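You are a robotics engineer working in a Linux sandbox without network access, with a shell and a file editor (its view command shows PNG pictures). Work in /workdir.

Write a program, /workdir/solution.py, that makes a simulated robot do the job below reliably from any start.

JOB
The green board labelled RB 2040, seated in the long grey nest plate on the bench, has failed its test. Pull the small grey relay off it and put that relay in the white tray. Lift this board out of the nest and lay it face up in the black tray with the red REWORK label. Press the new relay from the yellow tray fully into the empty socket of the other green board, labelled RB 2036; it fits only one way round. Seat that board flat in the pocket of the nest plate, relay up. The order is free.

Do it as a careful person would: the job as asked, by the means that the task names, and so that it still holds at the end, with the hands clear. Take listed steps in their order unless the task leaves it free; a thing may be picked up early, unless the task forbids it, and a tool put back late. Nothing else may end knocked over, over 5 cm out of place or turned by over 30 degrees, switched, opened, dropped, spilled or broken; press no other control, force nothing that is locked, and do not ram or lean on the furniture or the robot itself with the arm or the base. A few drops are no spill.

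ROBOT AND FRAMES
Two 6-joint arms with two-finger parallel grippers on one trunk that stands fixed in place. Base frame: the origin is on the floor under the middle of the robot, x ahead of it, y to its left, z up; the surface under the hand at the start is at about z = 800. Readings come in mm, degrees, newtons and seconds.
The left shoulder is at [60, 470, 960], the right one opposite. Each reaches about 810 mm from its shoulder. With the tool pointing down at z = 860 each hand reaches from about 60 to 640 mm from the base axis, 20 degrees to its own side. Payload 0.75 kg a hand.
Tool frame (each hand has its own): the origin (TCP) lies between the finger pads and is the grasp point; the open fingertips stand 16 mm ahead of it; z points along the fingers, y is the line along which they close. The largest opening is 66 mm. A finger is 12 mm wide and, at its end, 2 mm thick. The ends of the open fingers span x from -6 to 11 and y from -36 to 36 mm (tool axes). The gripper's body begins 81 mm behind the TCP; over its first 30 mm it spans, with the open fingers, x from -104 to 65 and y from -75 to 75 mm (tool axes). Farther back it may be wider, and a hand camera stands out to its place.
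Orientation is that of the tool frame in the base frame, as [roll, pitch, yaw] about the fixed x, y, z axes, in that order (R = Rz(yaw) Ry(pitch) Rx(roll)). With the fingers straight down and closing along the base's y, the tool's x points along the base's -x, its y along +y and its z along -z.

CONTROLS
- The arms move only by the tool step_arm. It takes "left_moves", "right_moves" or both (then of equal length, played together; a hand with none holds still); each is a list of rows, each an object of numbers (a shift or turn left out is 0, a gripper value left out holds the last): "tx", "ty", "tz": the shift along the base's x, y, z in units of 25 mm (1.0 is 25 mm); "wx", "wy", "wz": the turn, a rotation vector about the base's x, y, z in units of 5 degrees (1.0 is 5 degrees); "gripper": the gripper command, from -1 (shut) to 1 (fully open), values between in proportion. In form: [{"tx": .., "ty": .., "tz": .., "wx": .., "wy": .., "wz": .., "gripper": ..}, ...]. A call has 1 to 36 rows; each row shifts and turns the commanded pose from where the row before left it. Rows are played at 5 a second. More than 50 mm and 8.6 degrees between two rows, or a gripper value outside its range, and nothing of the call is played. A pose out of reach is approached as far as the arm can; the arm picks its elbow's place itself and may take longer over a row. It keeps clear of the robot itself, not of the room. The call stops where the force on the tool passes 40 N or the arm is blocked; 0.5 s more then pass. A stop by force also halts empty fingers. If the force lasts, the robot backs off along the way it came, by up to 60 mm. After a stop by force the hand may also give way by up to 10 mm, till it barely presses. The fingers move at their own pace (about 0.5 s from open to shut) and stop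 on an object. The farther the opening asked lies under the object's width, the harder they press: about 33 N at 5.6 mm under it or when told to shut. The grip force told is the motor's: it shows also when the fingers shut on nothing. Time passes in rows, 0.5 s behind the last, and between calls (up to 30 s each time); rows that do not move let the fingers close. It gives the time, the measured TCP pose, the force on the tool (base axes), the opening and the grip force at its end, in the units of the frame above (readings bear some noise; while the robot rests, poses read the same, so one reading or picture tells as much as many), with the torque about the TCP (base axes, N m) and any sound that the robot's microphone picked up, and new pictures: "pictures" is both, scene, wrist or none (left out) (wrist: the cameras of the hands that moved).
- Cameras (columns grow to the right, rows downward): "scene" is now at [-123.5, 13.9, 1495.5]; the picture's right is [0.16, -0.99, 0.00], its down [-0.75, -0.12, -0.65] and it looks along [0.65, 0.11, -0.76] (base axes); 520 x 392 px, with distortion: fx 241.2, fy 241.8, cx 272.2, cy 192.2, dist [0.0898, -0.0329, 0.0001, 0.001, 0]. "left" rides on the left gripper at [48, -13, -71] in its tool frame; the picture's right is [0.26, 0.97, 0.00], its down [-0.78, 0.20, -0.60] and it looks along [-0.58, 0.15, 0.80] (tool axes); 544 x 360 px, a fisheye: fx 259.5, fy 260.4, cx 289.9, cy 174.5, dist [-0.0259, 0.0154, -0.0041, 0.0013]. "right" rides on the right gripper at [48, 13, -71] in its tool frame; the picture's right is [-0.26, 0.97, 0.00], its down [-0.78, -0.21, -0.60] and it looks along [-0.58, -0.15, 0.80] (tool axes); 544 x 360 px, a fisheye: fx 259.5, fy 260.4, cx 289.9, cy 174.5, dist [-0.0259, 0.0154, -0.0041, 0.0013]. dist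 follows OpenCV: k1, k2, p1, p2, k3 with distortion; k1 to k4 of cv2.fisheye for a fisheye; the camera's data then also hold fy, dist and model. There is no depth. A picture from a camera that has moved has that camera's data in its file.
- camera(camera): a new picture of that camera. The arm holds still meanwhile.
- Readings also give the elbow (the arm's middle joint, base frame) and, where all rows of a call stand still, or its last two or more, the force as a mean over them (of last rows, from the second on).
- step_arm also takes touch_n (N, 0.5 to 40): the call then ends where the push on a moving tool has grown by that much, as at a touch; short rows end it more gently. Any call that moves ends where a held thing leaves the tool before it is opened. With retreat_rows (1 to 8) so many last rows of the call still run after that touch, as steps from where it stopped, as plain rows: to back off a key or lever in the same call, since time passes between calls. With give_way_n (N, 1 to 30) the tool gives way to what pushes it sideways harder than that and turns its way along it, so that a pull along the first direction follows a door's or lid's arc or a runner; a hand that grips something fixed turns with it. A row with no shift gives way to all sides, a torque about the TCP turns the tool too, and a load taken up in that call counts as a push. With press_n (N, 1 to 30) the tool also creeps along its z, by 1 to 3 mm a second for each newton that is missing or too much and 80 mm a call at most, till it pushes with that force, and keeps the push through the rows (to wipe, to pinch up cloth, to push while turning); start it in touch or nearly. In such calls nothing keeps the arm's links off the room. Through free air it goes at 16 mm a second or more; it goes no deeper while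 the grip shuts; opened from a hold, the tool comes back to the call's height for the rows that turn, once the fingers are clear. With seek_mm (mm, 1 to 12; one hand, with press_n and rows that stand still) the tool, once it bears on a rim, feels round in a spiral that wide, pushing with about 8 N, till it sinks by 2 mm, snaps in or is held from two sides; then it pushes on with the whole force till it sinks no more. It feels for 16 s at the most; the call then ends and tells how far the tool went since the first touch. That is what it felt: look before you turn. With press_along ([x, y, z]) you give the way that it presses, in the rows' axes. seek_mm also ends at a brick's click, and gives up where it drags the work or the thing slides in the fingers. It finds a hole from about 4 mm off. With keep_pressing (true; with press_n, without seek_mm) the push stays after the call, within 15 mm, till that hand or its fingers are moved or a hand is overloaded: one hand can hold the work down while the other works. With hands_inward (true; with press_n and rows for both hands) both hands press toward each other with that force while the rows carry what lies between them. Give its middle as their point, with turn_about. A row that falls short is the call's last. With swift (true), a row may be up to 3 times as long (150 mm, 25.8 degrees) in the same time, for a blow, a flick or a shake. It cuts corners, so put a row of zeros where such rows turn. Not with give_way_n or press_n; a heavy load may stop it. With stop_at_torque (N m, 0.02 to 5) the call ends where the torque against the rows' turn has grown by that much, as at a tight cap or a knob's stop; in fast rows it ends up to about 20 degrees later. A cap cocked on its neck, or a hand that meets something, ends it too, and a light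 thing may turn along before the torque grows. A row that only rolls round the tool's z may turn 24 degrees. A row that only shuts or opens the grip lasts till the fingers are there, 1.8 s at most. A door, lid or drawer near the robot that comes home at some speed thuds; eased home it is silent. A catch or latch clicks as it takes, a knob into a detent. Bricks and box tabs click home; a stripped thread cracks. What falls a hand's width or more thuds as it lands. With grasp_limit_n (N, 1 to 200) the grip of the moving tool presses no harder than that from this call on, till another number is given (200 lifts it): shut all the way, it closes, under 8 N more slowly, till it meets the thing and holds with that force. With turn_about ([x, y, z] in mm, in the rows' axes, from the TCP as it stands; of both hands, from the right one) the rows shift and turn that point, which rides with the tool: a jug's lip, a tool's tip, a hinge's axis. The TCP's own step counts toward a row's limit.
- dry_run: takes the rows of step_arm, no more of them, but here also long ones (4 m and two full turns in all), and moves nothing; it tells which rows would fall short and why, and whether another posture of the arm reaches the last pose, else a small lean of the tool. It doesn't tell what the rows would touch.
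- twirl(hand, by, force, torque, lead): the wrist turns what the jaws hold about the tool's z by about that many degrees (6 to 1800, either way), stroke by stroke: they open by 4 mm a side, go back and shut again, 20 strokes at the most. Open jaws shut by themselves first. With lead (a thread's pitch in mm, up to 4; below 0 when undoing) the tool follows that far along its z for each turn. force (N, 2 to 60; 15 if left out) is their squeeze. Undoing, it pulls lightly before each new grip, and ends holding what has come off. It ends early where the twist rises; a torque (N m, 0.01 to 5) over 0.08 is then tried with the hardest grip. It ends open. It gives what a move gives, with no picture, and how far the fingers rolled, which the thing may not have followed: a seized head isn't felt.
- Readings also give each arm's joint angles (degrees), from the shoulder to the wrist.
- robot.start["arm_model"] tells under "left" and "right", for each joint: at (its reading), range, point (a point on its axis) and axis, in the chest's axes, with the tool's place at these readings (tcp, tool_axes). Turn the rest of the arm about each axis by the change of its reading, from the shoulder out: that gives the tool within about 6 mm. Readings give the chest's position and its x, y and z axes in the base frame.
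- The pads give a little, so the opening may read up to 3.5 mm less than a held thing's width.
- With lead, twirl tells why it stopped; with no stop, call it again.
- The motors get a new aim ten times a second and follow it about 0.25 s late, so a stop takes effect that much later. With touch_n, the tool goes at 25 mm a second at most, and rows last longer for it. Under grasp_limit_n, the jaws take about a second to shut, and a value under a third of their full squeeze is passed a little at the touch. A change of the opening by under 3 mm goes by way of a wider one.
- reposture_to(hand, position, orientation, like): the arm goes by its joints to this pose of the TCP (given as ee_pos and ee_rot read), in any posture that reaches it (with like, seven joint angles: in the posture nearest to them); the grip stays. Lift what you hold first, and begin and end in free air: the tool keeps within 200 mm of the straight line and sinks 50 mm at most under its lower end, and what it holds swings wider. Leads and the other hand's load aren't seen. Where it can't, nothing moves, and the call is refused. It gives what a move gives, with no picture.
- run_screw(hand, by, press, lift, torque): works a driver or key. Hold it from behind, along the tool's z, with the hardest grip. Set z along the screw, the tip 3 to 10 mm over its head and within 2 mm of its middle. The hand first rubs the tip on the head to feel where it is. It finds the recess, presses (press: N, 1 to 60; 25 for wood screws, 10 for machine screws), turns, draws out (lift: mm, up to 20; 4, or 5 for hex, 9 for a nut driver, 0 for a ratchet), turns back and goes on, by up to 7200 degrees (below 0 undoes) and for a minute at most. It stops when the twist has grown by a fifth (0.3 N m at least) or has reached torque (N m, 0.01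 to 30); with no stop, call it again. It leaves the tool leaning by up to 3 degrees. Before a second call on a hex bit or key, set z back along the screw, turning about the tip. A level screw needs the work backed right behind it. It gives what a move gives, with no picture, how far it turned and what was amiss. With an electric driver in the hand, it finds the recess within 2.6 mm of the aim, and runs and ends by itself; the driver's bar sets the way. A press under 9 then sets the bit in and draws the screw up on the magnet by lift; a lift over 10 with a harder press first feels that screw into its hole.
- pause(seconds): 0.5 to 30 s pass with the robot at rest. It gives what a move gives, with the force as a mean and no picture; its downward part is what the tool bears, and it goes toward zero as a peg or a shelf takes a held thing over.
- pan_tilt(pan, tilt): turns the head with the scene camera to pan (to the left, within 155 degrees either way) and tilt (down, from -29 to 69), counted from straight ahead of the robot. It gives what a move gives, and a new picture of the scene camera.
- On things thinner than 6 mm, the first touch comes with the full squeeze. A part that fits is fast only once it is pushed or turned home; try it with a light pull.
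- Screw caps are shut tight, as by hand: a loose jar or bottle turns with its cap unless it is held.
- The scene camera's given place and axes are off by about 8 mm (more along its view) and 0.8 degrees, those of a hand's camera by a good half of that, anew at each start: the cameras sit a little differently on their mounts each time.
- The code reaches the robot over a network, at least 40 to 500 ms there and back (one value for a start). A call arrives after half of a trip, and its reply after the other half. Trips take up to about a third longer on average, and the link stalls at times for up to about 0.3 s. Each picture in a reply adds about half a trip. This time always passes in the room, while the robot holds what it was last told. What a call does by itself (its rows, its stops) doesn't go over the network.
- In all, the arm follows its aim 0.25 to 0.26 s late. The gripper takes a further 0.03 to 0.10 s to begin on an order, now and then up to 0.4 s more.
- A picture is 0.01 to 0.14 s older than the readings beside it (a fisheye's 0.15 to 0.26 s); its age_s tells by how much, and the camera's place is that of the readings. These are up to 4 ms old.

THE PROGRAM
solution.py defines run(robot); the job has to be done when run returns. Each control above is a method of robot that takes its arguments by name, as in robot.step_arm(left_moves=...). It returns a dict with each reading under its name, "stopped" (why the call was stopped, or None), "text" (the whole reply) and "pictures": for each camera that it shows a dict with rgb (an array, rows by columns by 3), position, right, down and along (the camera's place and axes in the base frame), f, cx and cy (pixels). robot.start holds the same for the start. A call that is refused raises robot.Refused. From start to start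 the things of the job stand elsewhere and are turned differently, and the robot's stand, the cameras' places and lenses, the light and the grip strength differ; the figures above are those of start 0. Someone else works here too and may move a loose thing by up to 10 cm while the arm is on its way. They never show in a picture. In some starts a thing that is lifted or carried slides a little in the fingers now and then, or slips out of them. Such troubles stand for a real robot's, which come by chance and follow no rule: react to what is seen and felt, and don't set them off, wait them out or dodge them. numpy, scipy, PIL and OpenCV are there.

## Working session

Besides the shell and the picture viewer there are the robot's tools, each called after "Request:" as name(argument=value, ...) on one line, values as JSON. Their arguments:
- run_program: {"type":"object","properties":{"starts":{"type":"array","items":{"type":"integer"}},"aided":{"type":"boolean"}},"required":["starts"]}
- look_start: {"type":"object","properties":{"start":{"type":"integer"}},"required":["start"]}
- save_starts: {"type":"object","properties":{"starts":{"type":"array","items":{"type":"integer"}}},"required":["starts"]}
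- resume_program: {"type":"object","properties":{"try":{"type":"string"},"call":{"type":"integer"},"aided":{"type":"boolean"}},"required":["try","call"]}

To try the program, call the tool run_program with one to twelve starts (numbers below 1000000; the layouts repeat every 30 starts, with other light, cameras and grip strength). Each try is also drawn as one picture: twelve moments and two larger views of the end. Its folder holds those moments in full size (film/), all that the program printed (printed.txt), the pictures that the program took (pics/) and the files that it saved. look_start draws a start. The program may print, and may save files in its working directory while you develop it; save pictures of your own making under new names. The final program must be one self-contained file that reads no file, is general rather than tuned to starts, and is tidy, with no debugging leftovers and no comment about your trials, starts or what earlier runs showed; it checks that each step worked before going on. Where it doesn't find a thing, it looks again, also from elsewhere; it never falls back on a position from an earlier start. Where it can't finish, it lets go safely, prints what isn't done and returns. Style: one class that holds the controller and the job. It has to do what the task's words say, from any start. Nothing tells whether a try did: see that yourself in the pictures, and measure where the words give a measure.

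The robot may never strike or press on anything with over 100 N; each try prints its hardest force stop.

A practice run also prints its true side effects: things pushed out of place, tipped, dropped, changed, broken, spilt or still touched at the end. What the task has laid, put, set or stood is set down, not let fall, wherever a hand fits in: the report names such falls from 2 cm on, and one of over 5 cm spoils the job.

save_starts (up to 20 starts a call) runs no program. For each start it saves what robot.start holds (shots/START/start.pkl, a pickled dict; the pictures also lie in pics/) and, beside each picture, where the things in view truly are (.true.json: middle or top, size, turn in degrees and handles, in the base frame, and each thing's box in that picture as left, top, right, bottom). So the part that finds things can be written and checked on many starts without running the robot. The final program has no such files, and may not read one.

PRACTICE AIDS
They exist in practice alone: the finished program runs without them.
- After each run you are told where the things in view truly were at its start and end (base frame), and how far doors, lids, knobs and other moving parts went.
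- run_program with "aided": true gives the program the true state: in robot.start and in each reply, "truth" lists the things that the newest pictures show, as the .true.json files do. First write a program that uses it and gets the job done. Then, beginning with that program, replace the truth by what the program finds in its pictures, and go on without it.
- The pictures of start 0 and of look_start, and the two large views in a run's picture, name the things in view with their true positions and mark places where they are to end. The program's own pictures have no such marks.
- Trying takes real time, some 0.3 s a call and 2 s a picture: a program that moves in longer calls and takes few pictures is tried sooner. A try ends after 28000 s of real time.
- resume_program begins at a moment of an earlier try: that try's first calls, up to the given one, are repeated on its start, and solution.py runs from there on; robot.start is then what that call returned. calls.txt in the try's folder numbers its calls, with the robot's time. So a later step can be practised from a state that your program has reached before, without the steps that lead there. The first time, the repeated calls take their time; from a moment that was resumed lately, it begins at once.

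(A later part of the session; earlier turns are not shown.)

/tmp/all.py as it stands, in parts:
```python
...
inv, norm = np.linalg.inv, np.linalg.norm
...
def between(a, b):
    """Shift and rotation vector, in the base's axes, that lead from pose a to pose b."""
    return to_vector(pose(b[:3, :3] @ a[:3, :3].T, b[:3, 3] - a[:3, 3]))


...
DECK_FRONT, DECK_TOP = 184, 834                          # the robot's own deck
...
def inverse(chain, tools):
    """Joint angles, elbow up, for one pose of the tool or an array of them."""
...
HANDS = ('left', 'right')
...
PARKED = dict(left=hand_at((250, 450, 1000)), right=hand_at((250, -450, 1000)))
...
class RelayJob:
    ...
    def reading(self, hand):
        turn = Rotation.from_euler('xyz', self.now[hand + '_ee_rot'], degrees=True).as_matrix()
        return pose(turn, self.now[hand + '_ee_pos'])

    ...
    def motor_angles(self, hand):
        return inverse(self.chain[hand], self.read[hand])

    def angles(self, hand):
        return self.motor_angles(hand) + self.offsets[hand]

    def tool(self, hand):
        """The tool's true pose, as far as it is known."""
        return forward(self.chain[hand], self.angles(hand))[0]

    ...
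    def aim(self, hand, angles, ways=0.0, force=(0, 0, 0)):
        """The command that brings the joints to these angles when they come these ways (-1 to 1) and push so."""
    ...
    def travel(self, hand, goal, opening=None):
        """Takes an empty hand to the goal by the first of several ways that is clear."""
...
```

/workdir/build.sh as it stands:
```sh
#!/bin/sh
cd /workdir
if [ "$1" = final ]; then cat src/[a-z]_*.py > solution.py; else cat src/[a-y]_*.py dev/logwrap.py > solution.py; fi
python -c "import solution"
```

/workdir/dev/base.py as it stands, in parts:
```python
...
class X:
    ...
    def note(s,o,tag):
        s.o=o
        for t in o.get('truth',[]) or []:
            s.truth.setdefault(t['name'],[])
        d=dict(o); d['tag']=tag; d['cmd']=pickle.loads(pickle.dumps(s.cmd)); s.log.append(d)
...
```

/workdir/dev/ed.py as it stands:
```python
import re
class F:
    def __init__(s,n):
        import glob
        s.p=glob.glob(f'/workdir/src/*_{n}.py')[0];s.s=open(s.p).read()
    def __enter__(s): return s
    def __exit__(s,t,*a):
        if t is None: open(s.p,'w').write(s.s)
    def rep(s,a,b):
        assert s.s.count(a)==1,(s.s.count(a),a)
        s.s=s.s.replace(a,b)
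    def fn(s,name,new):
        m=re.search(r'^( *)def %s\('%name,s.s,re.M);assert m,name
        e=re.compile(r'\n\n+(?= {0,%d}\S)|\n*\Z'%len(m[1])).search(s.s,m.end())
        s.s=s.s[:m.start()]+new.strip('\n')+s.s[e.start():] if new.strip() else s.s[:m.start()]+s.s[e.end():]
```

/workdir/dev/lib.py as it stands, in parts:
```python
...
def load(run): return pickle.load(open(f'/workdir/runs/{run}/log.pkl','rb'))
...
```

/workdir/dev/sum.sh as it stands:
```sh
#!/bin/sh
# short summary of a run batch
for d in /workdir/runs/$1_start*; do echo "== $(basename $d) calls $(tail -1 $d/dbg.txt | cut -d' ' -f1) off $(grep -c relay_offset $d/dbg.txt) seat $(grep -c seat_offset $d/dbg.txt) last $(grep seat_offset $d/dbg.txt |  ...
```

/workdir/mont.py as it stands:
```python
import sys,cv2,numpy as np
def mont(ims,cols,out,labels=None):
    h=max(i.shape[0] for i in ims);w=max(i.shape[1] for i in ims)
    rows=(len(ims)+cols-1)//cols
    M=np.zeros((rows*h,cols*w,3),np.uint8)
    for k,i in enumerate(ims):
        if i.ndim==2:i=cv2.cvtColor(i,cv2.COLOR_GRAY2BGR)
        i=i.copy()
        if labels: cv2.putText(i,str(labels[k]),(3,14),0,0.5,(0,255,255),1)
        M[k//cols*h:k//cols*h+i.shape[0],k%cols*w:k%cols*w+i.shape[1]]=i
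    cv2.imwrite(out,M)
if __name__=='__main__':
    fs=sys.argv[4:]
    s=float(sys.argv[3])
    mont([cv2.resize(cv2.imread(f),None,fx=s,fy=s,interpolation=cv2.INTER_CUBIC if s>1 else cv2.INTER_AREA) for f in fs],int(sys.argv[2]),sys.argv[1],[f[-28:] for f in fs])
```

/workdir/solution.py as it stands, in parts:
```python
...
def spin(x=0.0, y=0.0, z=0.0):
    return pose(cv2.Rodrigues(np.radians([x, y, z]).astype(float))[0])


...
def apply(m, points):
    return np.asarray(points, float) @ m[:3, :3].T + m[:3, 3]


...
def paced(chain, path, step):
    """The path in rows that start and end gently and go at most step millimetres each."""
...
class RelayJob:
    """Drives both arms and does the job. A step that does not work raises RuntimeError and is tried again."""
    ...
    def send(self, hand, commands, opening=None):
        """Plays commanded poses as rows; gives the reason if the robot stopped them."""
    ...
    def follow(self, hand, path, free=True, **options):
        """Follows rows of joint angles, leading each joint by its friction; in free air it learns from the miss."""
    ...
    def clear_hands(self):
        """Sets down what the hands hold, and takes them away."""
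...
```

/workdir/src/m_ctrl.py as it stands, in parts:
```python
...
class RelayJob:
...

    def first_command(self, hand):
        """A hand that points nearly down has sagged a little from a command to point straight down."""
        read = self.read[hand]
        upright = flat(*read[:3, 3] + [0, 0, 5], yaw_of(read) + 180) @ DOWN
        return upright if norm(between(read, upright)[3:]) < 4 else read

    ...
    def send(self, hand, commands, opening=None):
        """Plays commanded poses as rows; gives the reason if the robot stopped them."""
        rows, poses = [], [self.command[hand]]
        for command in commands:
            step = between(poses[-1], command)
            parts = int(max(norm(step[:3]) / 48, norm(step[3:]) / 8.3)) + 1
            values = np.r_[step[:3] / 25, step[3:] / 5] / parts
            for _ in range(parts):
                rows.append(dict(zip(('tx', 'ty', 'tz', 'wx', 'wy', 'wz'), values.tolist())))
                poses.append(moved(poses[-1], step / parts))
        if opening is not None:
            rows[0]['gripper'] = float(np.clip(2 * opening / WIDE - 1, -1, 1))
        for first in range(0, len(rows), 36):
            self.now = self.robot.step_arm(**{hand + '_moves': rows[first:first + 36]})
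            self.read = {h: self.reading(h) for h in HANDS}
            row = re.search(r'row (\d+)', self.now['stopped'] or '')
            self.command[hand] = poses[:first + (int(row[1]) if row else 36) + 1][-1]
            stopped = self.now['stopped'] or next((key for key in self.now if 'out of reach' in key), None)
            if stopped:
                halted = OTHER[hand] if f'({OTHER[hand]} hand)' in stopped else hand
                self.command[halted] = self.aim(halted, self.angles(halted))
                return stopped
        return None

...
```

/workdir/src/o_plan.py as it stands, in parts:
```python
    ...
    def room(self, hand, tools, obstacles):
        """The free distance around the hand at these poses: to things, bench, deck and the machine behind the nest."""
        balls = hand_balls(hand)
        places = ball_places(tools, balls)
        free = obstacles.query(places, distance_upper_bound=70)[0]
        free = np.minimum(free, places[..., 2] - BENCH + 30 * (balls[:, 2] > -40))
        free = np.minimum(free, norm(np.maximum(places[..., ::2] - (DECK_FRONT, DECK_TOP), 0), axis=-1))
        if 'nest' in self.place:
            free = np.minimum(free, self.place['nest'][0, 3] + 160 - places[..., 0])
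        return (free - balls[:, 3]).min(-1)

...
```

View /workdir/runs/034_start100/film.png

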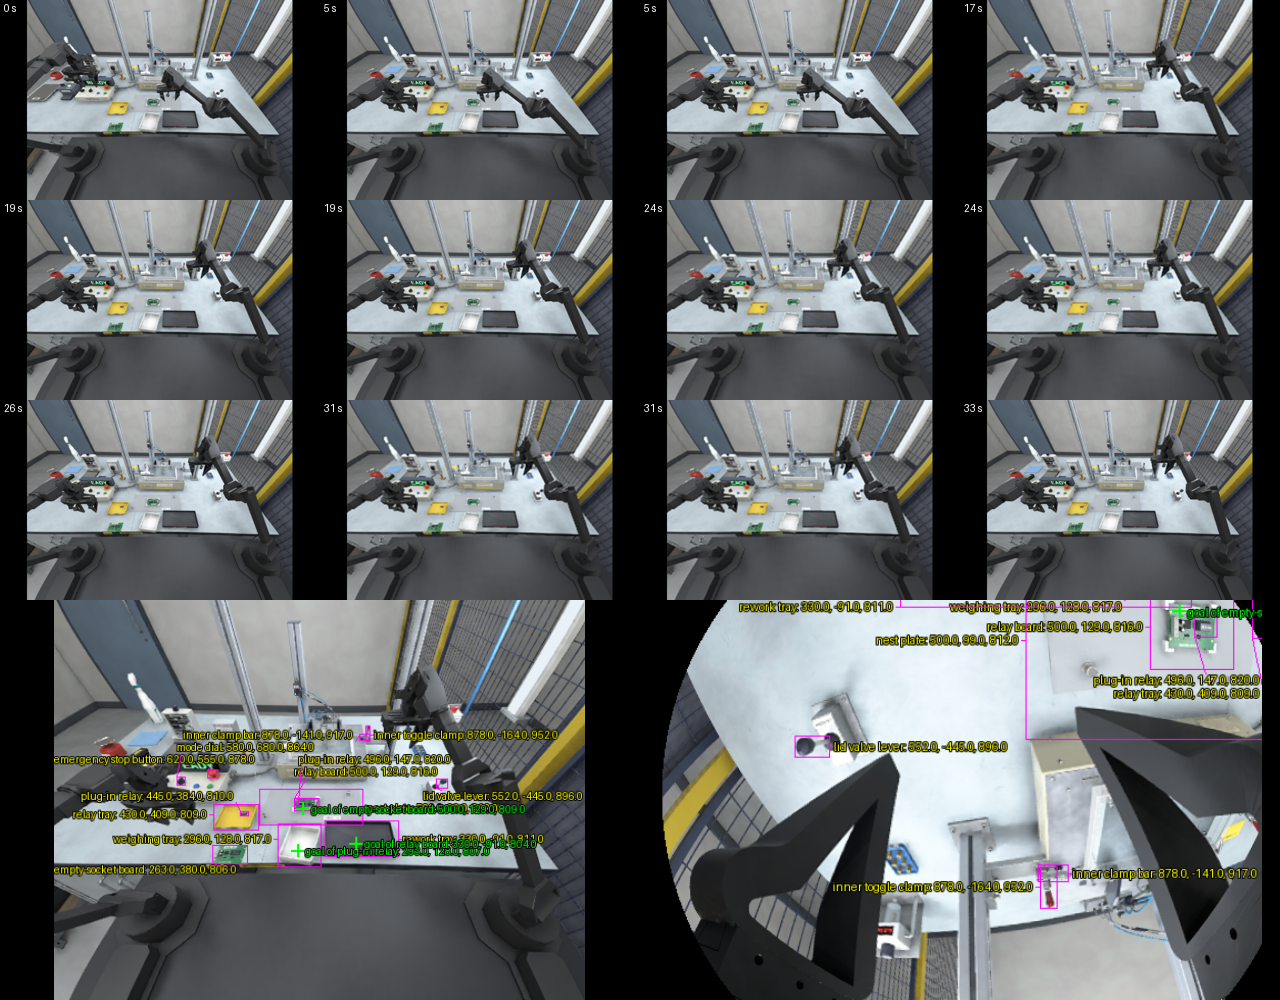

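```bash
cd /workdir/dev && cat > t100.py <<'EOF'
from lib import *
L=load('034_start100')
for k,o in enumerate(L):
    if 'right_ee_pos' in o: print(k,o['fn'],[ (h,len(v)) for h,v in o.get('kw',{}).items()],o['right_ee_pos'],o['right_ee_rot'],o['right_joint angles'],o['right_wrist_force'],o['t'])
print(L[2]['text'][:1200])
print(L[0]['arm_model']['right'])
print([np.round(list(r.values()),2) for r in L[2]['kw']['right_moves'][:5]])
E=[]
for p in glob.glob('/workdir/shots/*/start.pkl'):
    o=pickle.load(open(p,'rb'))
    for h in HANDS: E.append((o[h+'_joint angles'][3],p.split('/')[-2],h,o[h+'_joint angles'],o[h+'_ee_pos']))
print(len(E))
for e in sorted(E)[:10]: print(e)
print(np.min([e[3] for e in E],0),np.max([e[3] for e in E],0))
EOF
python t100.py
```

```text
0 start [] [353.6, -9.6, 1010.3] [-178.6, -0.9, -179.9] [57.5, 54.5, 0.0, 11.0, 0.0, 116.2, 57.3] [-0.8, 1.3, -0.7] 0.0
1 step_arm [('left_moves', 13)] [353.9, -9.5, 1001.2] [-177.7, -1.4, -179.9] [57.5, 56.4, 0.0, 9.2, 0.0, 117.1, 57.3] [-1.7, -2.6, -6.5] 3.4
2 step_arm [('right_moves', 35)] [353.8, -9.6, 1001.2] [-177.7, -1.4, -179.9] [57.5, 57.1, 0.0, 7.7, 0.0, 117.9, 57.3] [-3.8, -4.9, -9.3] 4.5
4 step_arm [('right_moves', 35)] [484.7, -188.1, 1091.4] [178.8, 0.8, 179.8] [33.3, 49.7, 0.0, 2.8, 0.7, 126.2, 33.9] [-13.7, -8.1, -16.6] 17.1
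5 step_arm [('right_moves', 31)] [484.9, -188.1, 1091.5] [178.8, 0.8, 179.8] [33.3, 49.6, 0.0, 3.1, 0.8, 126.1, 33.9] [8.3, 6.1, 2.9] 18.3
7 step_arm [('right_moves', 31)] [485.4, -189.1, 1099.4] [178.1, 2.1, 179.7] [33.3, 49.0, 0.0, 2.5, 0.5, 125.8, 33.8] [10.0, 7.8, 5.2] 23.8
8 step_arm [('right_moves', 30)] [486.6, -194.9, 1108.4] [177.7, 2.8, 179.6] [32.7, 46.9, 0.0, 4.8, 0.5, 124.8, 33.3] [6.3, 4.9, 3.5] 25.6
10 step_arm [('right_moves', 31)] [487.3, -200.2, 1115.0] [177.3, 3.5, 179.5] [32.1, 46.5, 0.0, 4.0, 0.5, 125.1, 32.8] [-10.5, -5.0, -15.7] 31.4
11 step_arm [('right_moves', 31)] [488.1, -206.7, 1124.5] [177.0, 4.4, 179.4] [31.5, 44.9, 0.0, 5.1, 0.3, 124.7, 32.1] [-11.1, -7.3, -15.5] 33.2
t: 4.5
left_ee_pos: [253.7, 449.4, 1015.1]
left_ee_rot: [180.0, 0.5, 179.9]
left_wrist_force: [6.0, -1.0, 3.4]
left_wrist_torque: [0.13, 0.4, 0.02]
left_finger_gap: 65.9
left_gripper_force: 0.1
left_joint angles: [6.1, -31.3, 0.0, 127.6, 0.0, 83.3, 5.9]
left_elbow: [-47.3, 480.1, 1248.1]
right_ee_pos: [353.8, -9.6, 1001.2]
right_ee_rot: [-177.7, -1.4, -179.9]
right_wrist_force: [-3.8, -4.9, -9.3]
right_wrist_torque: [0.01, 0.02, -0.03]
right_finger_gap: 65.9
right_gripper_force: 0.1
right_joint angles: [57.5, 57.1, 0.0, 7.7, 0.0, 117.9, 57.3]
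right_elbow: [212.6, -231.9, 1072.5]
right hand out of reach, approached as far as the arm can: row 1 (row 1: the arm is stretched; short by 4.0 mm and 0.0 degrees)
right joints allow a turn about the tool's z of: [110.0, -230.0]
chest position: [-0.1, 0.1, 960.0]
chest axes: [[1.0, 0.0, 0.0], [0.0, 1.0, 0.0], [0.0, 0.0, 1.0]]
head pan, tilt: [0.2, 44.9]
{'at': [57.46, 54.53, 0.0, 10.98, 0.03, 116.2, 57.3], 'range': [[-175.0, 175.0], [-104.0, 70.0], [0.0, 0.0], [2.0, 178.0], [-175.0, 175.0], [-105.0, 126.0], [-175.0, 175.0]], 'point': [[60.0, -470.0, -48.0], [60.0, -470.0, 0.0], [60.0, -470.0, 0.0], [210.0, -234.9, 125.6], [307.9, -81.5, 208.5], [356.9, -4.7, 249.9], [355.2, -7.4, 145.2]], 'axis': [[0.0, 0.0, 1.0], [-0.843, 0.5379, 0.0], [0.0, 0.0, 0.0], [-0.843, 0.5379, 0.0], [0.4895, 0.7672, 0.4145], [-0.8431, 0.5378, 0.0004], [-0.0164, -0.025, -0.9996]], 'slides': [False, False, False, False, False, False, False], 'tcp': [353.7, -9.7, 50.3], 'tool_axes': [[-0.9999, -0.0021, 0.0157], [-0.0025, 0.9997, -0.0249], [-0.0156, -0.025, -0.9996]]}
[array([ 0.04, -0.05,  0.23, -0.06,  0.02,  0.  ]), array([ 0.05, -0.06,  0.11,  0.04, -0.02, -0.  ]), array([ 0.12, -0.14,  0.09,  0.  , -0.  , -0.  ]), array([ 0.18, -0.23,  0.15,  0.01, -0.  , -0.  ]), array([ 0.24, -0.32,  0.19,  0.01, -0.  , -0.  ])]
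66
(21.3, '18', 'right', [63.4, 42.5, 0.0, 21.3, 0.1, 116.7, 63.3], [290.2, -10.3, 1074.0])
(22.2, '19', 'left', [64.1, 44.8, 0.0, 22.2, 0.1, 113.8, 64.0], [290.3, -3.9, 1048.3])
(26.1, '6', 'right', [64.8, 45.9, 0.0, 26.1, 0.0, 108.8, 64.6], [289.3, 18.6, 1019.0])
(29.1, '26', 'right', [56.8, 44.4, 0.0, 29.1, 0.0, 107.5, 56.7], [353.6, -20.9, 1018.2])
(30.5, '4', 'right', [63.9, 41.0, 0.0, 30.5, 0.2, 109.4, 63.8], [289.5, -0.1, 1043.2])
(31.5, '2', 'right', [64.6, 43.1, 0.0, 31.5, 0.0, 106.3, 64.5], [289.7, 12.7, 1018.1])
(34.2, '15', 'left', [56.5, 41.6, 0.0, 34.2, 0.0, 105.1, 56.4], [352.9, 26.8, 1018.1])
(35.5, '12', 'right', [56.4, 40.8, 0.0, 35.5, 0.0, 104.5, 56.4], [352.8, -28.3, 1019.2])
(35.8, '7', 'right', [64.3, 40.7, 0.0, 35.8, 0.1, 104.4, 64.2], [289.6, 7.0, 1019.3])
(41.6, '13', 'right', [63.9, 37.5, 0.0, 41.6, 0.1, 101.7, 63.6], [289.7, -1.4, 1019.4])
[-22.3 -13.9   0.   21.3  -0.1  82.1 -22.3] [ 64.8  45.9   0.  103.7   0.2 116.7  64.6]
```

```bash
cd /workdir/dev && cat > t100.py <<'EOF'
from lib import *
L=load('034_start100')
for k in (2,4,5):
    R=np.array([[r[q] for q in ('tx','ty','tz','wx','wy','wz')] for r in L[k]['kw']['right_moves']])*[25,25,25,5,5,5]
    print(k,np.cumsum(R,0)[::4].round(0).tolist())
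    st=pickle.loads(L[k]['state']);print(st['command']['right'][:3,3],inverse(st['chain']['right'],st['read']['right']),inverse(st['chain']['right'],st['command']['right']))
print([l for l in L[4]['text'].split('\n') if not l.startswith('left')])
EOF
python t100.py
```

```text
2 [[1.0, -1.0, 6.0, -0.0, 0.0, 0.0], [16.0, -20.0, 19.0, -0.0, -0.0, -0.0], [45.0, -74.0, 46.0, 0.0, -0.0, -0.0], [63.0, -161.0, 71.0, 0.0, -0.0, -0.0], [49.0, -260.0, 80.0, 0.0, -1.0, -0.0], [6.0, -348.0, 67.0, 0.0, -1.0, -0.0], [-49.0, -406.0, 39.0, 0.0, -1.0, -0.0], [-89.0, -435.0, 12.0, 0.0, -1.0, -0.0], [-100.0, -441.0, 4.0, 0.0, -1.0, -0.0]]
[ 353.6   -9.6 1015.3] [ 57.46  64.6    4.    -0.07 114.09  57.31] [ 57.46  59.07  11.91   0.   109.02  57.36]
4 [[1.0, -1.0, 8.0, 1.0, -0.0, -0.0], [15.0, -20.0, 21.0, 1.0, -1.0, -0.0], [45.0, -75.0, 47.0, 1.0, -1.0, -0.0], [62.0, -161.0, 72.0, 1.0, -1.0, -0.0], [49.0, -261.0, 82.0, 1.0, -1.0, -0.0], [5.0, -348.0, 69.0, 1.0, -1.0, -0.0], [-49.0, -406.0, 41.0, 1.0, -2.0, -0.0], [-89.0, -435.0, 14.0, 1.0, -2.0, -0.0], [-100.0, -441.0, 6.0, 1.0, -2.0, -0.0]]
[ 353.72   -9.72 1013.36] [ 57.46  64.28   4.64  -0.07 113.78  57.31] [ 57.46  63.24   4.17  -0.07 113.78  57.31]
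5 [[-1.0, -2.0, 7.0, 0.0, -1.0, -0.0], [-2.0, -20.0, 15.0, 0.0, -1.0, -0.0], [-13.0, -67.0, 27.0, -0.0, -1.0, -0.0], [-47.0, -130.0, 27.0, -1.0, -1.0, -0.0], [-105.0, -191.0, 5.0, -1.0, -0.0, -0.0], [-169.0, -235.0, -35.0, -2.0, 0.0, 0.0], [-217.0, -257.0, -72.0, -2.0, 1.0, 0.0], [-229.0, -262.0, -83.0, -2.0, 1.0, 0.0]]
[ 483.11 -189.14 1102.22] [ 33.34  52.2    9.21   0.63 117.26  33.83] [ 33.34  51.23   8.75   0.63 117.26  33.83]
['t: 17.1', 'right_ee_pos: [484.7, -188.1, 1091.4]', 'right_ee_rot: [178.8, 0.8, 179.8]', 'right_wrist_force: [-13.7, -8.1, -16.6]', 'right_wrist_torque: [-0.3, 0.33, -0.05]', 'right_finger_gap: 65.9', 'right_gripper_force: 0.0', 'right_joint angles: [33.3, 49.7, 0.0, 2.8, 0.7, 126.2, 33.9]', 'right_elbow: [283.8, -322.0, 1109.4]', "right joints allow a turn about the tool's z of: [0.0, 0.0]", 'chest position: [-0.1, 0.1, 960.0]', 'chest axes: [[1.0, 0.0, 0.0], [0.0, 1.0, 0.0], [0.0, 0.0, 1.0]]', 'head pan, tilt: [0.2, 44.9]', 'stops so far: 1', 'stopped in row 35 (right hand): the arm was blocked; the commanded pose is now the measured one']
```

```bash
cd /workdir/dev && cat > e36.py <<'EOF'
from ed import *
with F('ctrl') as f:
    f.fn('park','''
    def fold(self, hand):
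        """Parks a stretched arm by its joints, since its elbow may bend the wrong way if the tool leads."""
        goal = self.aim(hand, inverse(self.chain[hand], PARKED[hand]))
        turn = Rotation.from_matrix(goal[:3, :3]).as_euler('xyz', degrees=True)
        self.note(self.robot.reposture_to(hand=hand, position=goal[:3, 3].tolist(), orientation=turn.tolist(),
                                          like=np.insert(inverse(self.chain[hand], goal), 2, 0).tolist()))
        self.command[hand] = self.aim(hand, self.angles(hand)) if self.now['stopped'] else goal

    def park(self, hand):
        if self.motor_angles(hand)[2] < STRETCHED:
            self.fold(hand)
        if norm(between(self.tool(hand), PARKED[hand])) > 25:
            self.travel(hand, PARKED[hand])
''')
    f.rep('''            self.now = self.robot.step_arm(**{hand + '_moves': rows[first:first + 36]})
            self.read = {h: self.reading(h) for h in HANDS}
''','''            self.note(self.robot.step_arm(**{hand + '_moves': rows[first:first + 36]}))
''')
    f.rep('''    def first_command(self, hand):''','''    def note(self, reply):
        self.now = reply
        self.read = {hand: self.reading(hand) for hand in HANDS}

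    def first_command(self, hand):''')
with F('arm') as f:
    f.rep('''DECK_FRONT, DECK_TOP''','''STRETCHED = 15                                           # an elbow that is bent less may sag past straight
DECK_FRONT, DECK_TOP''')
EOF
python e36.py && cd .. && ./build.sh && awk 'length>120' src/*.py; ls shots | tr '\n' ' '
```

```text
0 1 10 11 12 13 14 15 16 17 18 19 2 20 21 22 23 24 25 26 27 28 29 3 4 5 58 59 6 7 8 88 9 
```

Request:
save_starts(starts=[200,201,202,203,204,205,206,207,208,209,210,211,212,213,214,215,216,217,218,219])

```text
shots/200: start.pkl, pics/000_scene.true.json, pics/000_right.true.json, pics/000_left.true.json
shots/201: start.pkl, pics/000_scene.true.json, pics/000_right.true.json, pics/000_left.true.json
shots/202: start.pkl, pics/000_scene.true.json, pics/000_right.true.json, pics/000_left.true.json
shots/203: start.pkl, pics/000_scene.true.json, pics/000_right.true.json, pics/000_left.true.json
shots/204: start.pkl, pics/000_scene.true.json, pics/000_right.true.json, pics/000_left.true.json
shots/205: start.pkl, pics/000_scene.true.json, pics/000_right.true.json, pics/000_left.true.json
shots/206: start.pkl, pics/000_scene.true.json, pics/000_right.true.json, pics/000_left.true.json
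shots/207: start.pkl, pics/000_scene.true.json, pics/000_right.true.json, pics/000_left.true.json
shots/208: start.pkl, pics/000_scene.true.json, pics/000_right.true.json, pics/000_left.true.json
shots/209: start.pkl, pics/000_scene.true.json, pics/000_right.true.json, pics/000_left.true.json
shots/210: start.pkl, pics/000_scene.true.json, pics/000_right.true.json, pics/000_left.true.json
shots/211: start.pkl, pics/000_scene.true.json, pics/000_right.true.json, pics/000_left.true.json
shots/212: start.pkl, pics/000_scene.true.json, pics/000_right.true.json, pics/000_left.true.json
shots/213: start.pkl, pics/000_scene.true.json, pics/000_right.true.json, pics/000_left.true.json
shots/214: start.pkl, pics/000_scene.true.json, pics/000_right.true.json, pics/000_left.true.json
shots/215: start.pkl, pics/000_scene.true.json, pics/000_right.true.json, pics/000_left.true.json
shots/216: start.pkl, pics/000_scene.true.json, pics/000_right.true.json, pics/000_left.true.json
shots/217: start.pkl, pics/000_scene.true.json, pics/000_right.true.json, pics/000_left.true.json
shots/218: start.pkl, pics/000_scene.true.json, pics/000_right.true.json, pics/000_left.true.json
shots/219: start.pkl, pics/000_scene.true.json, pics/000_right.true.json, pics/000_left.true.json
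```

Request:
run_program(starts=[100], aided=true)

```text
start 100: the program ran to its end; ended at 596 s after 192 calls; force stops 0; side effects: none; picture: runs/036_start100/film.png
truly, at the start (base frame, mm): relay board middle [500.0, 129.0, 816.0], turned 90.0 degrees; plug-in relay middle [496.0, 147.0, 820.0], turned 90.0 degrees; weighing tray middle [296.0, 128.0, 817.0], turned 170.0 degrees; rework tray top [330.0, -91.0, 804.0], turned 90.0 degrees; empty-socket board middle [263.0, 380.0, 806.0], turned -89.0 degrees; grey nest pocket top [500.0, 129.0, 809.0], turned 90.0 degrees; rework tray middle [330.0, -91.0, 811.0], turned 90.0 degrees; nest plate middle [500.0, 99.0, 812.0], turned 90.0 degrees; relay tray middle [430.0, 409.0, 809.0], turned 90.0 degrees; plug-in relay middle [445.0, 384.0, 810.0], turned 90.0 degrees; start button middle [555.0, 547.0, 860.0], slid to -0.0 (shut 0.0, open 4.0); emergency stop button middle [620.0, 555.0, 878.0], slid to 0.0 (shut 0.0, open 8.0); mode dial middle [580.0, 680.0, 864.0], turned to 0.0 degrees (shut 0.0, open 120.0)
truly, at the end (base frame, mm): relay board middle [324.0, -71.0, 810.0], turned -89.0 degrees; plug-in relay middle [289.0, 123.0, 810.0], turned -99.0 degrees; weighing tray middle [296.0, 128.0, 817.0], turned 170.0 degrees; rework tray top [330.0, -91.0, 804.0], turned 90.0 degrees; empty-socket board middle [501.0, 130.0, 816.0], turned 90.0 degrees; grey nest pocket top [500.0, 129.0, 809.0], turned 90.0 degrees; relay tray middle [430.0, 409.0, 809.0], turned 90.0 degrees; lid valve lever middle [552.0, -445.0, 896.0], turned to -25.0 degrees (shut -25.0, open 25.0); start button middle [555.0, 547.0, 860.0], slid to -0.0 (shut 0.0, open 4.0); reset button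 middle [555.0, 605.0, 860.0], slid to -0.0 (shut 0.0, open 4.0); emergency stop button middle [620.0, 555.0, 878.0], slid to 0.0 (shut 0.0, open 8.0); rework tray middle [330.0, -91.0, 811.0], turned 90.0 degrees; tool drawer middle [408.0, -410.0, 617.0], slid to 0.0 (shut 0.0, open 380.0); mode dial middle [580.0, 680.0, 864.0], turned to 0.0 degrees (shut 0.0, open 120.0); plug-in relay middle [497.0, 148.0, 820.0], turned 89.0 degrees
truly, parts that move: start button slides from 0 (shut) to 4 (open) mm: -0 at the start, -0 to -0 on the way, -0 at the end; emergency stop button slides from 0 (shut) to 8 (open) mm: 0 at the start, 0 to 0 on the way, 0 at the end; mode dial turns from 0 (shut) to 120 (open) degrees: 0 at the start, 0 to 0 on the way, 0 at the end; lid valve lever turns from -25 (shut) to 25 (open) degrees: -25 at the start, -25 to -25 on the way, -25 at the end; inner toggle clamp turns from 0 (shut) to 58 (open) degrees: -0 at the start, -0 to -0 on the way, -0 at the end; inner clamp bar turns from 0 (shut) to 88 (open) degrees: 0 at the start, 0 to 0 on the way, 0 at the end; tool drawer slides from 0 (shut) to 380 (open) mm: 0 at the start, 0 to 0 on the way, 0 at the end; reset button slides from 0 (shut) to 4 (open) mm: -0 at the start, -0 to -0 on the way, -0 at the end
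Done: putting the old relay in the white tray
Done: laying board RB 2040 in the black tray
Done: pressing the new relay into board RB 2036
Done: seating board RB 2036 in the nest
```

```bash
cd /workdir/dev && cat > t100.py <<'EOF'
from lib import *
L=load('036_start100')
print([l for l in L[2]['text'].split('\n') if not l.startswith('left')],L[2]['kw'])
E=[]
for p in glob.glob('/workdir/shots/*/start.pkl'):
    o=pickle.load(open(p,'rb'))
    for h in HANDS: E.append((o[h+'_joint angles'][3],p.split('/')[-2],h,o[h+'_joint angles'],o[h+'_ee_pos'],o[h+'_ee_rot']))
print(len(E))
for e in sorted(E)[:6]: print(e)
for i in (3,4): print(np.min([e[i] for e in E],0),np.max([e[i] for e in E],0))
EOF
python t100.py; grep -E "travel right|move right" ../runs/036_start100/dbg.txt | head -6 | cut -c1-140; ./sum.sh 034 150 6
```

```text
['t: 6.8', 'right_ee_pos: [553.5, -337.0, 1086.2]', 'right_ee_rot: [179.5, 0.7, -179.8]', 'right_wrist_force: [14.5, 3.0, 7.6]', 'right_wrist_torque: [0.16, -0.44, -0.06]', 'right_finger_gap: 65.9', 'right_gripper_force: 0.0', 'right_joint angles: [14.9, 50.7, 0.0, 1.9, 0.4, 126.6, 14.9]', 'right_elbow: [319.0, -401.1, 1103.5]', 'chest position: [-0.1, 0.1, 960.0]', 'chest axes: [[1.0, 0.0001, 0.0], [-0.0001, 1.0, 0.0001], [0.0, -0.0001, 1.0]]', 'head pan, tilt: [0.2, 44.9]'] {'hand': 'right', 'position': [255.08086074456435, -449.82713628518434, 1019.9474719063256], 'orientation': [179.90978948031858, 0.8771037571726096, 179.99930949933838], 'like': [5.871791130168227, -20.20654669422329, 0.0, 115.44981669451836, 6.72125129674025e-16, 83.87499971044353, 5.8717911301682255]}
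106
(21.3, '18', 'right', [63.4, 42.5, 0.0, 21.3, 0.1, 116.7, 63.3], [290.2, -10.3, 1074.0], [-179.6, -0.2, -180.0])
(22.2, '19', 'left', [64.1, 44.8, 0.0, 22.2, 0.1, 113.8, 64.0], [290.3, -3.9, 1048.3], [179.3, -0.4, 179.9])
(25.0, '204', 'right', [63.7, 42.1, 0.0, 25.0, 0.1, 113.7, 63.5], [290.0, -4.5, 1059.7], [-179.3, -0.4, -179.8])
(25.3, '200', 'right', [57.1, 46.4, 0.0, 25.3, 0.0, 109.2, 56.9], [353.8, -16.6, 1018.1], [-179.3, -0.4, -179.9])
(26.1, '6', 'right', [64.8, 45.9, 0.0, 26.1, 0.0, 108.8, 64.6], [289.3, 18.6, 1019.0], [-179.3, -0.3, -179.8])
(29.1, '26', 'right', [56.8, 44.4, 0.0, 29.1, 0.0, 107.5, 56.7], [353.6, -20.9, 1018.2], [-179.2, -0.5, -179.9])
[-38.2 -24.2   0.   21.3  -0.1  82.1 -38.1] [ 64.8  46.4   0.  109.4   0.2 116.7  64.6]
[ 261.9 -695.5 1004.9] [ 401.2  472.  1149.2]
3 travel right H(250.0,-450.0,1000.0 y0 p0 r0) ->  [ 0.6 -0.2  0.4 -0.  -0.2 -0.2] F [6 0 4]
42 travel right H(250.0,-450.0,1000.0 y0 p0 r0) 66.00 ->  [-0.1  0.3  0.9  0.3  0.  -0. ] F [0 0 1]
44 travel right H(294.4,-52.8,865.0 y0 p0 r0) 66.00 ->  [-1.6 -0.6 -4.3 -0.7  0.2  0.3] F [0 1 0]
46 travel right H(309.4,-26.8,865.0 y-60 p15 r0) 66.00 ->  [ 1.4  0.2 -1.1  0.1 -0.3 -0.1] F [ 2  4 -3]
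49 travel right H(352.6,-42.5,865.0 y-160 p15 r0) 66.00 ->  [ 0.7  0.1  1.9  0.  -0.  -0.4] F [ 2  3 -1]
51 travel right H(314.2,-36.7,858.1 y92 p0 r0) 28.00 ->  [-0.6  0.  -2.7 -0.1  0.3  0.1] F [ 9 17  0]
== 034_start100 calls 11 off 0 seat 0 last 
2 NOTE right hand out of reach, approached as far as the arm can row 1 (row 1: the arm is stretched; short by 4.0 mm and 0.0 degrees)
2 TROUBLE travel the right arm was stopped: right hand out of reach, approached as far as the arm can
4 STOP stopped in row 35 (right hand): the arm was blocked; the commanded pose is now the measured one ['viewpoints', 'park', 'travel', 'follow', 'sen
4 TROUBLE travel the right arm was stopped: stopped in row 35 (right hand): the arm was blocked; the commanded pose is now the measured one
5 NOTE right hand out of reach, approached as far as the arm can row 1 (row 1: joint 3, 5 at its end (1 is at the shoulder); short by 7.0 mm and 1.0 d
5 TROUBLE travel the right arm was stopped: right hand out of reach, approached as far as the arm can
== 034_start103 calls 169 off 4 seat 6 last  (-1.2,0.1,-0.1 y0.1 t0.3) 
== 034_start104 calls 168 off 4 seat 9 last  (0.7,-1.1,-0.0 y0.1 t0.2) 
== 034_start105 calls 206 off 4 seat 7 last  (-0.6,-0.6,0.1 y-0.3 t0.3) 
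90 TROUBLE move board RB 2040 slipped out of the right hand
91 STOP stopped in row 1 (right hand): the held thing left the tool; the commanded pose is now the measured one ['attempt', 'park', 'travel', 'follow'
91 TROUBLE travel the right arm was stopped: stopped in row 1 (right hand): the held thing left the tool; the commanded pose is now the measured one
== 034_start106 calls 170 off 4 seat 8 last  (-0.3,0.2,0.0 y0.2 t0.2) 
== 034_start107 calls 217 off 4 seat 7 last  (-0.9,0.7,0.2 y0.1 t0.1) 
== 034_start108 calls 171 off 4 seat 6 last  (1.3,-1.0,0.1 y0.1 t0.6) 
== 034_start109 calls 190 off 4 seat 7 last  (0.4,0.4,-0.1 y0.3 t0.2) 
== 034_start110 calls 185 off 4 seat 6 last  (-1.1,-1.0,0.1 y0.0 t0.3) 
== 034_start111 calls 166 off 4 seat 7 last  (0.3,-0.8,-0.0 y0.4 t0.2) 
== 034_start93 calls 163 off 4 seat 6 last  (-0.9,-0.4,-0.3 y-0.2 t0.1) 
== 034_start95 calls 175 off 4 seat 6 last  (-1.6,-2.6,-1.7 y0.1 t0.1) 
```

```bash
cd /workdir/dev && cat > e37.py <<'EOF'
from ed import *
with F('ctrl') as f:
    f.fn('fold','''
    def bend_elbow(self, hand):
        """Lowers the forearm of a stretched arm, whose elbow would fold the wrong way if the hand went up or back."""
        angles = self.angles(hand)
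        straight = angles + angles[2] * np.array([0, 0.5, -1, 0, 0.5, 0])
        self.send(hand, [self.aim(hand, straight + [0, 0, bend, 0, -bend, 0]) for bend in (8, 13, 17, 20)])
''')
    f.rep('self.fold(hand)','self.bend_elbow(hand)')
    f.rep('''            self.note(self.robot.step_arm(**{hand + '_moves': rows[first:first + 36]}))
''','''            self.now = self.robot.step_arm(**{hand + '_moves': rows[first:first + 36]})
            self.read = {h: self.reading(h) for h in HANDS}
''')
    f.fn('note','')
with F('ctrl') as f:
    f.rep('''        self.send(hand, [self.aim(hand, straight + [0, 0, bend, 0, -bend, 0]) for bend in (8, 13, 17, 20)])''','''        self.send(hand, [self.aim(hand, straight + [0, 0, 20, 0, -20, 0])])''')
EOF
python e37.py && cd .. && cat src/[a-y]_*.py > solution.py && cat >> solution.py <<'EOF'


def run(robot):
    j=RelayJob(robot);send=j.send
    def spy(hand,*a,**k):
        o=send(hand,*a,**k);print(hand,j.now[hand+'_ee_pos'],j.now[hand+'_joint angles'],j.now[hand+'_wrist_force'],o);return o
    j.send=spy
    j.send('right',[j.command['right']]*36)
    j.clear_hands()
    for line,up in ((60,0),(62,3),(62,6)):
        a=np.array([57,line-12,24,0,180-line-12,57.])
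        j.follow('right',paced(j.chain['right'],np.linspace(j.angles('right'),a,81),35))
        j.send('right',[j.aim('right',np.array([57,line-u,2,0,180-line+u-2,57.])) for u in np.r_[np.zeros(8),np.linspace(0,up,8),np.full(10,up)]])
        print('park')
        j.clear_hands()
EOF
```

```text
(no output)
```

Request:
run_program(starts=[100], aided=true)

```text
start 100: the program ran to its end; ended at 40 s after 16 calls; force stops 0; side effects: none; picture: runs/037_start100/film.png
truly, at the start (base frame, mm): relay board middle [500.0, 129.0, 816.0], turned 90.0 degrees; plug-in relay middle [496.0, 147.0, 820.0], turned 90.0 degrees; weighing tray middle [296.0, 128.0, 817.0], turned 170.0 degrees; rework tray top [330.0, -91.0, 804.0], turned 90.0 degrees; empty-socket board middle [263.0, 380.0, 806.0], turned -89.0 degrees; grey nest pocket top [500.0, 129.0, 809.0], turned 90.0 degrees; rework tray middle [330.0, -91.0, 811.0], turned 90.0 degrees; nest plate middle [500.0, 99.0, 812.0], turned 90.0 degrees; relay tray middle [430.0, 409.0, 809.0], turned 90.0 degrees; plug-in relay middle [445.0, 384.0, 810.0], turned 90.0 degrees; start button middle [555.0, 547.0, 860.0], slid to -0.0 (shut 0.0, open 4.0); emergency stop button middle [620.0, 555.0, 878.0], slid to 0.0 (shut 0.0, open 8.0); mode dial middle [580.0, 680.0, 864.0], turned to 0.0 degrees (shut 0.0, open 120.0)
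truly, at the end (base frame, mm): relay board middle [500.0, 129.0, 816.0], turned 90.0 degrees; plug-in relay middle [496.0, 147.0, 820.0], turned 90.0 degrees; weighing tray middle [296.0, 128.0, 817.0], turned 170.0 degrees; rework tray top [330.0, -91.0, 804.0], turned 90.0 degrees; empty-socket board middle [263.0, 380.0, 806.0], turned -89.0 degrees; grey nest pocket top [500.0, 129.0, 809.0], turned 90.0 degrees; relay tray middle [430.0, 409.0, 809.0], turned 90.0 degrees; plug-in relay middle [445.0, 384.0, 810.0], turned 90.0 degrees; rework tray middle [330.0, -91.0, 811.0], turned 90.0 degrees; lid valve lever middle [552.0, -445.0, 896.0], turned to -25.0 degrees (shut -25.0, open 25.0); start button middle [555.0, 547.0, 860.0], slid to -0.0 (shut 0.0, open 4.0); nest plate middle [500.0, 99.0, 812.0], turned 90.0 degrees; emergency stop button middle [620.0, 555.0, 878.0], slid to 0.0 (shut 0.0, open 8.0); inner toggle clamp middle [878.0, -164.0, 952.0], turned to -0.0 degrees (shut 0.0, open 58.0); mode dial middle [580.0, 680.0, 864.0], turned to 0.0 degrees (shut 0.0, open 120.0); inner clamp bar middle [878.0, -141.0, 917.0], turned to 0.0 degrees (shut 0.0, open 88.0)
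truly, parts that move: start button slides from 0 (shut) to 4 (open) mm: -0 at the start, -0 to -0 on the way, -0 at the end; emergency stop button slides from 0 (shut) to 8 (open) mm: 0 at the start, 0 to 0 on the way, 0 at the end; mode dial turns from 0 (shut) to 120 (open) degrees: 0 at the start, 0 to 0 on the way, 0 at the end; acrylic lid turns from 0 (shut) to 80 (open) degrees: -0 at the start, -0 to -0 on the way, -0 at the end; lid valve lever turns from -25 (shut) to 25 (open) degrees: -25 at the start, -25 to -25 on the way, -25 at the end; inner toggle clamp turns from 0 (shut) to 58 (open) degrees: -0 at the start, -0 to -0 on the way, -0 at the end; inner clamp bar turns from 0 (shut) to 88 (open) degrees: 0 at the start, 0 to 0 on the way, 0 at the end
[5.4, 0.3, 3.3] None
right [367.3, 11.3, 917.2] [57.4, 68.4, 0.0, 1.9, 0.1, 113.3, 57.3] [9.0, 14.7, 9.9] None
right [555.3, -346.3, 1088.4] [14.1, 50.6, 0.0, 1.7, -0.1, 126.7, 14.2] [2.7, 0.8, 1.5] stopped in row 34 (right hand): the arm was blocked; the commanded pose is now the measured one
Trouble: the right arm was stopped: stopped in row 34 (right hand): the arm was blocked; the commanded pose is now the measured one
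right [557.8, -344.7, 1083.3] [14.2, 50.7, 0.0, 2.6, -0.1, 125.8, 14.2] [-18.3, -5.2, -18.6] right hand out of reach, approached as far as the arm can
right [557.6, -340.7, 1082.3] [14.6, 50.6, 0.0, 3.2, -0.2, 125.5, 14.5] [6.0, 0.7, -3.3] right hand out of reach, approached as far as the arm can
park
right [556.8, -340.6, 1088.0] [14.6, 50.4, 0.0, 2.2, -0.2, 125.7, 14.5] [14.7, 3.1, 8.6] right hand out of reach, approached as far as the arm can
right [554.6, -342.3, 1096.8] [14.5, 49.5, 0.0, 2.1, -0.1, 125.8, 14.6] [13.5, 4.6, 7.9] right hand out of reach, approached as far as the arm can
Trouble: the right arm was stopped: right hand out of reach, approached as far as the arm can
right [523.7, -258.3, 1100.5] [24.6, 49.0, 0.0, 2.2, -0.2, 125.8, 24.5] [15.6, 6.8, 15.7] right hand out of reach, approached as far as the arm can
right [521.0, -253.9, 1101.8] [25.2, 49.0, 0.0, 1.9, -0.2, 126.0, 25.1] [17.8, 7.2, 15.9] right hand out of reach, approached as far as the arm can
park
right [521.6, -252.7, 1096.9] [25.3, 49.1, 0.0, 2.7, -0.3, 125.7, 25.1] [12.2, 5.5, 11.8] right hand out of reach, approached as far as the arm can
right [523.8, -256.6, 1093.3] [24.8, 48.9, 0.0, 4.2, -0.2, 125.3, 24.8] [-14.5, -5.6, -17.0] right hand out of reach, approached as far as the arm can
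Trouble: the right arm was stopped: right hand out of reach, approached as far as the arm can
right [479.4, -183.4, 1106.5] [34.4, 48.6, 0.0, 1.7, -0.1, 126.0, 34.2] [-0.5, 0.1, 3.0] right hand out of reach, approached as far as the arm can
right [473.2, -173.8, 1104.3] [35.8, 48.7, 0.0, 2.0, -0.5, 126.0, 35.2] [6.8, 3.9, 9.8] right hand out of reach, approached as far as the arm can
park
right [473.8, -172.4, 1099.0] [35.8, 49.1, 0.0, 2.2, -0.2, 126.0, 35.6] [2.2, 2.7, 6.0] right hand out of reach, approached as far as the arm can
right [477.0, -173.6, 1092.4] [35.5, 49.3, 0.0, 3.5, -0.2, 125.4, 35.5] [-6.6, -3.6, -11.2] right hand out of reach, approached as far as the arm can
Trouble: the right arm was stopped: right hand out of reach, approached as far as the arm can
```

```bash
cd /workdir/dev && head -3 ../runs/037_start100/printed.txt; cat > t100.py <<'EOF'
from lib import *
L=load('036_start100')
k=3
R=np.array([[r[q] for q in ('tx','ty','tz','wx','wy','wz')] for r in L[k]['kw']['right_moves']])*[25,25,25,5,5,5] if L[k]['fn']=='step_arm' else None
for k in range(1,6):
    o=L[k]
    if 'right_ee_pos' in o: print(k,o['fn'],o['right_ee_pos'],o['right_joint angles'],o['right_wrist_force'],o['t'],o['stack'][-3:])
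for p in sorted(glob.glob('/workdir/runs/*_start1[89]/log.pkl')+glob.glob('/workdir/runs/*_start6/log.pkl'))[-4:]:
    L=pickle.load(open(p,'rb'));h=min(HANDS,key=lambda h:L[0][h+'_joint angles'][3])
    for o in L[:3]: print(p[14:25],o['t'],o[h+'_ee_pos'],o[h+'_joint angles'])
EOF
python t100.py
```

```text
right [353.9, -9.4, 1004.0] [57.4, 55.6, 0.0, 10.2, 0.0, 116.6, 57.3] [-0.6, -0.7, -3.2] None
left [253.1, 451.2, 1016.0] [5.6, -31.5, 0.0, 127.5, 0.0, 83.6, 5.3] [5.4, 0.3, 3.3] None
right [367.3, 11.3, 917.2] [57.4, 68.4, 0.0, 1.9, 0.1, 113.3, 57.3] [9.0, 14.7, 9.9] None
1 step_arm [353.9, -9.5, 1001.2] [57.5, 56.4, 0.0, 9.2, 0.0, 117.1, 57.3] [-1.7, -2.6, -6.5] 3.4 ['travel', 'follow', 'send']
2 reposture_to [553.5, -337.0, 1086.2] [14.9, 50.7, 0.0, 1.9, 0.4, 126.6, 14.9] [14.5, 3.0, 7.6] 6.8 ['attempt', 'park', 'fold']
3 step_arm [253.9, -450.2, 1016.4] [5.8, -31.1, 0.0, 127.1, 0.0, 83.9, 5.9] [6.3, 0.1, 4.2] 15.1 ['travel', 'follow', 'send']
5 step_arm [253.6, -450.2, 1016.3] [5.9, -31.2, 0.0, 127.2, 0.0, 83.9, 5.9] [-3.0, -0.4, -5.8] 20.7 ['travel', 'follow', 'send']
015_start19 0.0 [290.3, -3.9, 1048.3] [64.1, 44.8, 0.0, 22.2, 0.1, 113.8, 64.0]
015_start19 7.4 [253.3, 452.6, 1022.0] [4.5, -31.5, 0.0, 126.3, 0.7, 84.9, 4.5]
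015_start19 12.0 [253.2, 452.3, 1022.2] [4.5, -31.5, 0.0, 126.3, 0.7, 84.9, 4.5]
018_start6/ 0.0 [289.3, 18.6, 1019.0] [64.8, 45.9, 0.0, 26.1, 0.0, 108.8, 64.6]
018_start6/ 3.2 [289.4, 18.3, 1014.9] [64.9, 45.9, 0.0, 26.9, 0.0, 108.4, 64.6]
018_start6/ 11.0 [253.0, -451.3, 1024.0] [4.9, -31.4, 0.0, 125.8, 0.6, 85.5, 4.8]
020_start18 0.0 [290.2, -10.3, 1074.0] [63.4, 42.5, 0.0, 21.3, 0.1, 116.7, 63.3]
020_start18 3.3 [289.9, -10.0, 1074.1] [63.4, 42.5, 0.0, 21.2, 0.2, 116.7, 63.3]
020_start18 11.0 [253.4, -452.2, 1022.9] [4.4, -31.7, 0.0, 126.3, 0.8, 84.8, 4.3]
020_start19 0.0 [290.3, -3.9, 1048.3] [64.1, 44.8, 0.0, 22.2, 0.1, 113.8, 64.0]
020_start19 7.5 [252.7, 452.3, 1022.5] [4.5, -31.6, 0.0, 126.3, 0.7, 85.1, 4.3]
020_start19 12.0 [252.9, 452.3, 1023.0] [4.5, -31.6, 0.0, 126.2, 0.7, 85.1, 4.3]
```

```bash
cd /workdir && cat src/[a-y]_*.py > solution.py && cat >> solution.py <<'EOF'


def run(robot):
    j=RelayJob(robot);h='right';ch=j.chain[h];out=open('dbg.txt','w')
    j.park('left')
    def go(tag,rad,tan,n,pitch=0):
        w=apply(j.reading(h),(0,0,-ch['hand']))-ch['shoulder'];rows=[]
        for i in range(n):
            u=w/norm(w);ax=np.cross((0,0,1),u);ax/=norm(ax)
            w2=apply(spin(*ax*np.degrees(tan/606)),u)*(norm(w)+rad);d=w2-w;w=w2
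            rows.append(dict(tx=d[0]/25,ty=d[1]/25,tz=d[2]/25))
        j.now=o=robot.step_arm(right_moves=rows)
        w=apply(j.reading(h),(0,0,-ch['hand']))-ch['shoulder']
        print(tag,o['t'],o[h+'_ee_pos'][2],o[h+'_joint angles'][1:6:2],round(norm(w),1),o['stopped'],[v for k,v in o.items() if 'reach' in k],file=out,flush=True)
    go('in',-1,0,3)
    for i in range(4): go('out',1,0,3)
    go('rest',0,0,10)
    for i in range(4): go('down',0,2,10)
    go('rest',0,0,10)
    for i in range(4): go('up',0,-2,10)
    go('far out',30,0,1)
    go('rest',0,0,10)
    for i in range(2): go('down',0,4,10)
    for i in range(4): go('in',-3,0,3)
EOF
```

```text
(no output)
```

Request:
run_program(starts=[100], aided=true)

```text
start 100: the program ran to its end; ended at 57 s after 24 calls; force stops 0; side effects: none; picture: runs/038_start100/film.png
truly, at the start (base frame, mm): relay board middle [500.0, 129.0, 816.0], turned 90.0 degrees; plug-in relay middle [496.0, 147.0, 820.0], turned 90.0 degrees; weighing tray middle [296.0, 128.0, 817.0], turned 170.0 degrees; rework tray top [330.0, -91.0, 804.0], turned 90.0 degrees; empty-socket board middle [263.0, 380.0, 806.0], turned -89.0 degrees; grey nest pocket top [500.0, 129.0, 809.0], turned 90.0 degrees; rework tray middle [330.0, -91.0, 811.0], turned 90.0 degrees; nest plate middle [500.0, 99.0, 812.0], turned 90.0 degrees; relay tray middle [430.0, 409.0, 809.0], turned 90.0 degrees; plug-in relay middle [445.0, 384.0, 810.0], turned 90.0 degrees; start button middle [555.0, 547.0, 860.0], slid to -0.0 (shut 0.0, open 4.0); emergency stop button middle [620.0, 555.0, 878.0], slid to 0.0 (shut 0.0, open 8.0); mode dial middle [580.0, 680.0, 864.0], turned to 0.0 degrees (shut 0.0, open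 120.0)
truly, at the end (base frame, mm): relay board middle [500.0, 129.0, 816.0], turned 90.0 degrees; plug-in relay middle [496.0, 147.0, 820.0], turned 90.0 degrees; weighing tray middle [296.0, 128.0, 817.0], turned 170.0 degrees; rework tray top [330.0, -91.0, 804.0], turned 90.0 degrees; empty-socket board middle [263.0, 380.0, 806.0], turned -89.0 degrees; grey nest pocket top [500.0, 129.0, 809.0], turned 90.0 degrees; rework tray middle [330.0, -91.0, 811.0], turned 90.0 degrees; nest plate middle [500.0, 99.0, 812.0], turned 90.0 degrees; relay tray middle [430.0, 409.0, 809.0], turned 90.0 degrees; plug-in relay middle [445.0, 384.0, 810.0], turned 90.0 degrees; start button middle [555.0, 547.0, 860.0], slid to -0.0 (shut 0.0, open 4.0); emergency stop button middle [620.0, 555.0, 878.0], slid to 0.0 (shut 0.0, open 8.0); mode dial middle [580.0, 680.0, 864.0], turned to 0.0 degrees (shut 0.0, open 120.0)
truly, parts that move: start button slides from 0 (shut) to 4 (open) mm: -0 at the start, -0 to -0 on the way, -0 at the end; emergency stop button slides from 0 (shut) to 8 (open) mm: 0 at the start, 0 to 0 on the way, 0 at the end; mode dial turns from 0 (shut) to 120 (open) degrees: 0 at the start, 0 to 0 on the way, 0 at the end; acrylic lid turns from 0 (shut) to 80 (open) degrees: -0 at the start, -0 to -0 on the way, -0 at the end
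```

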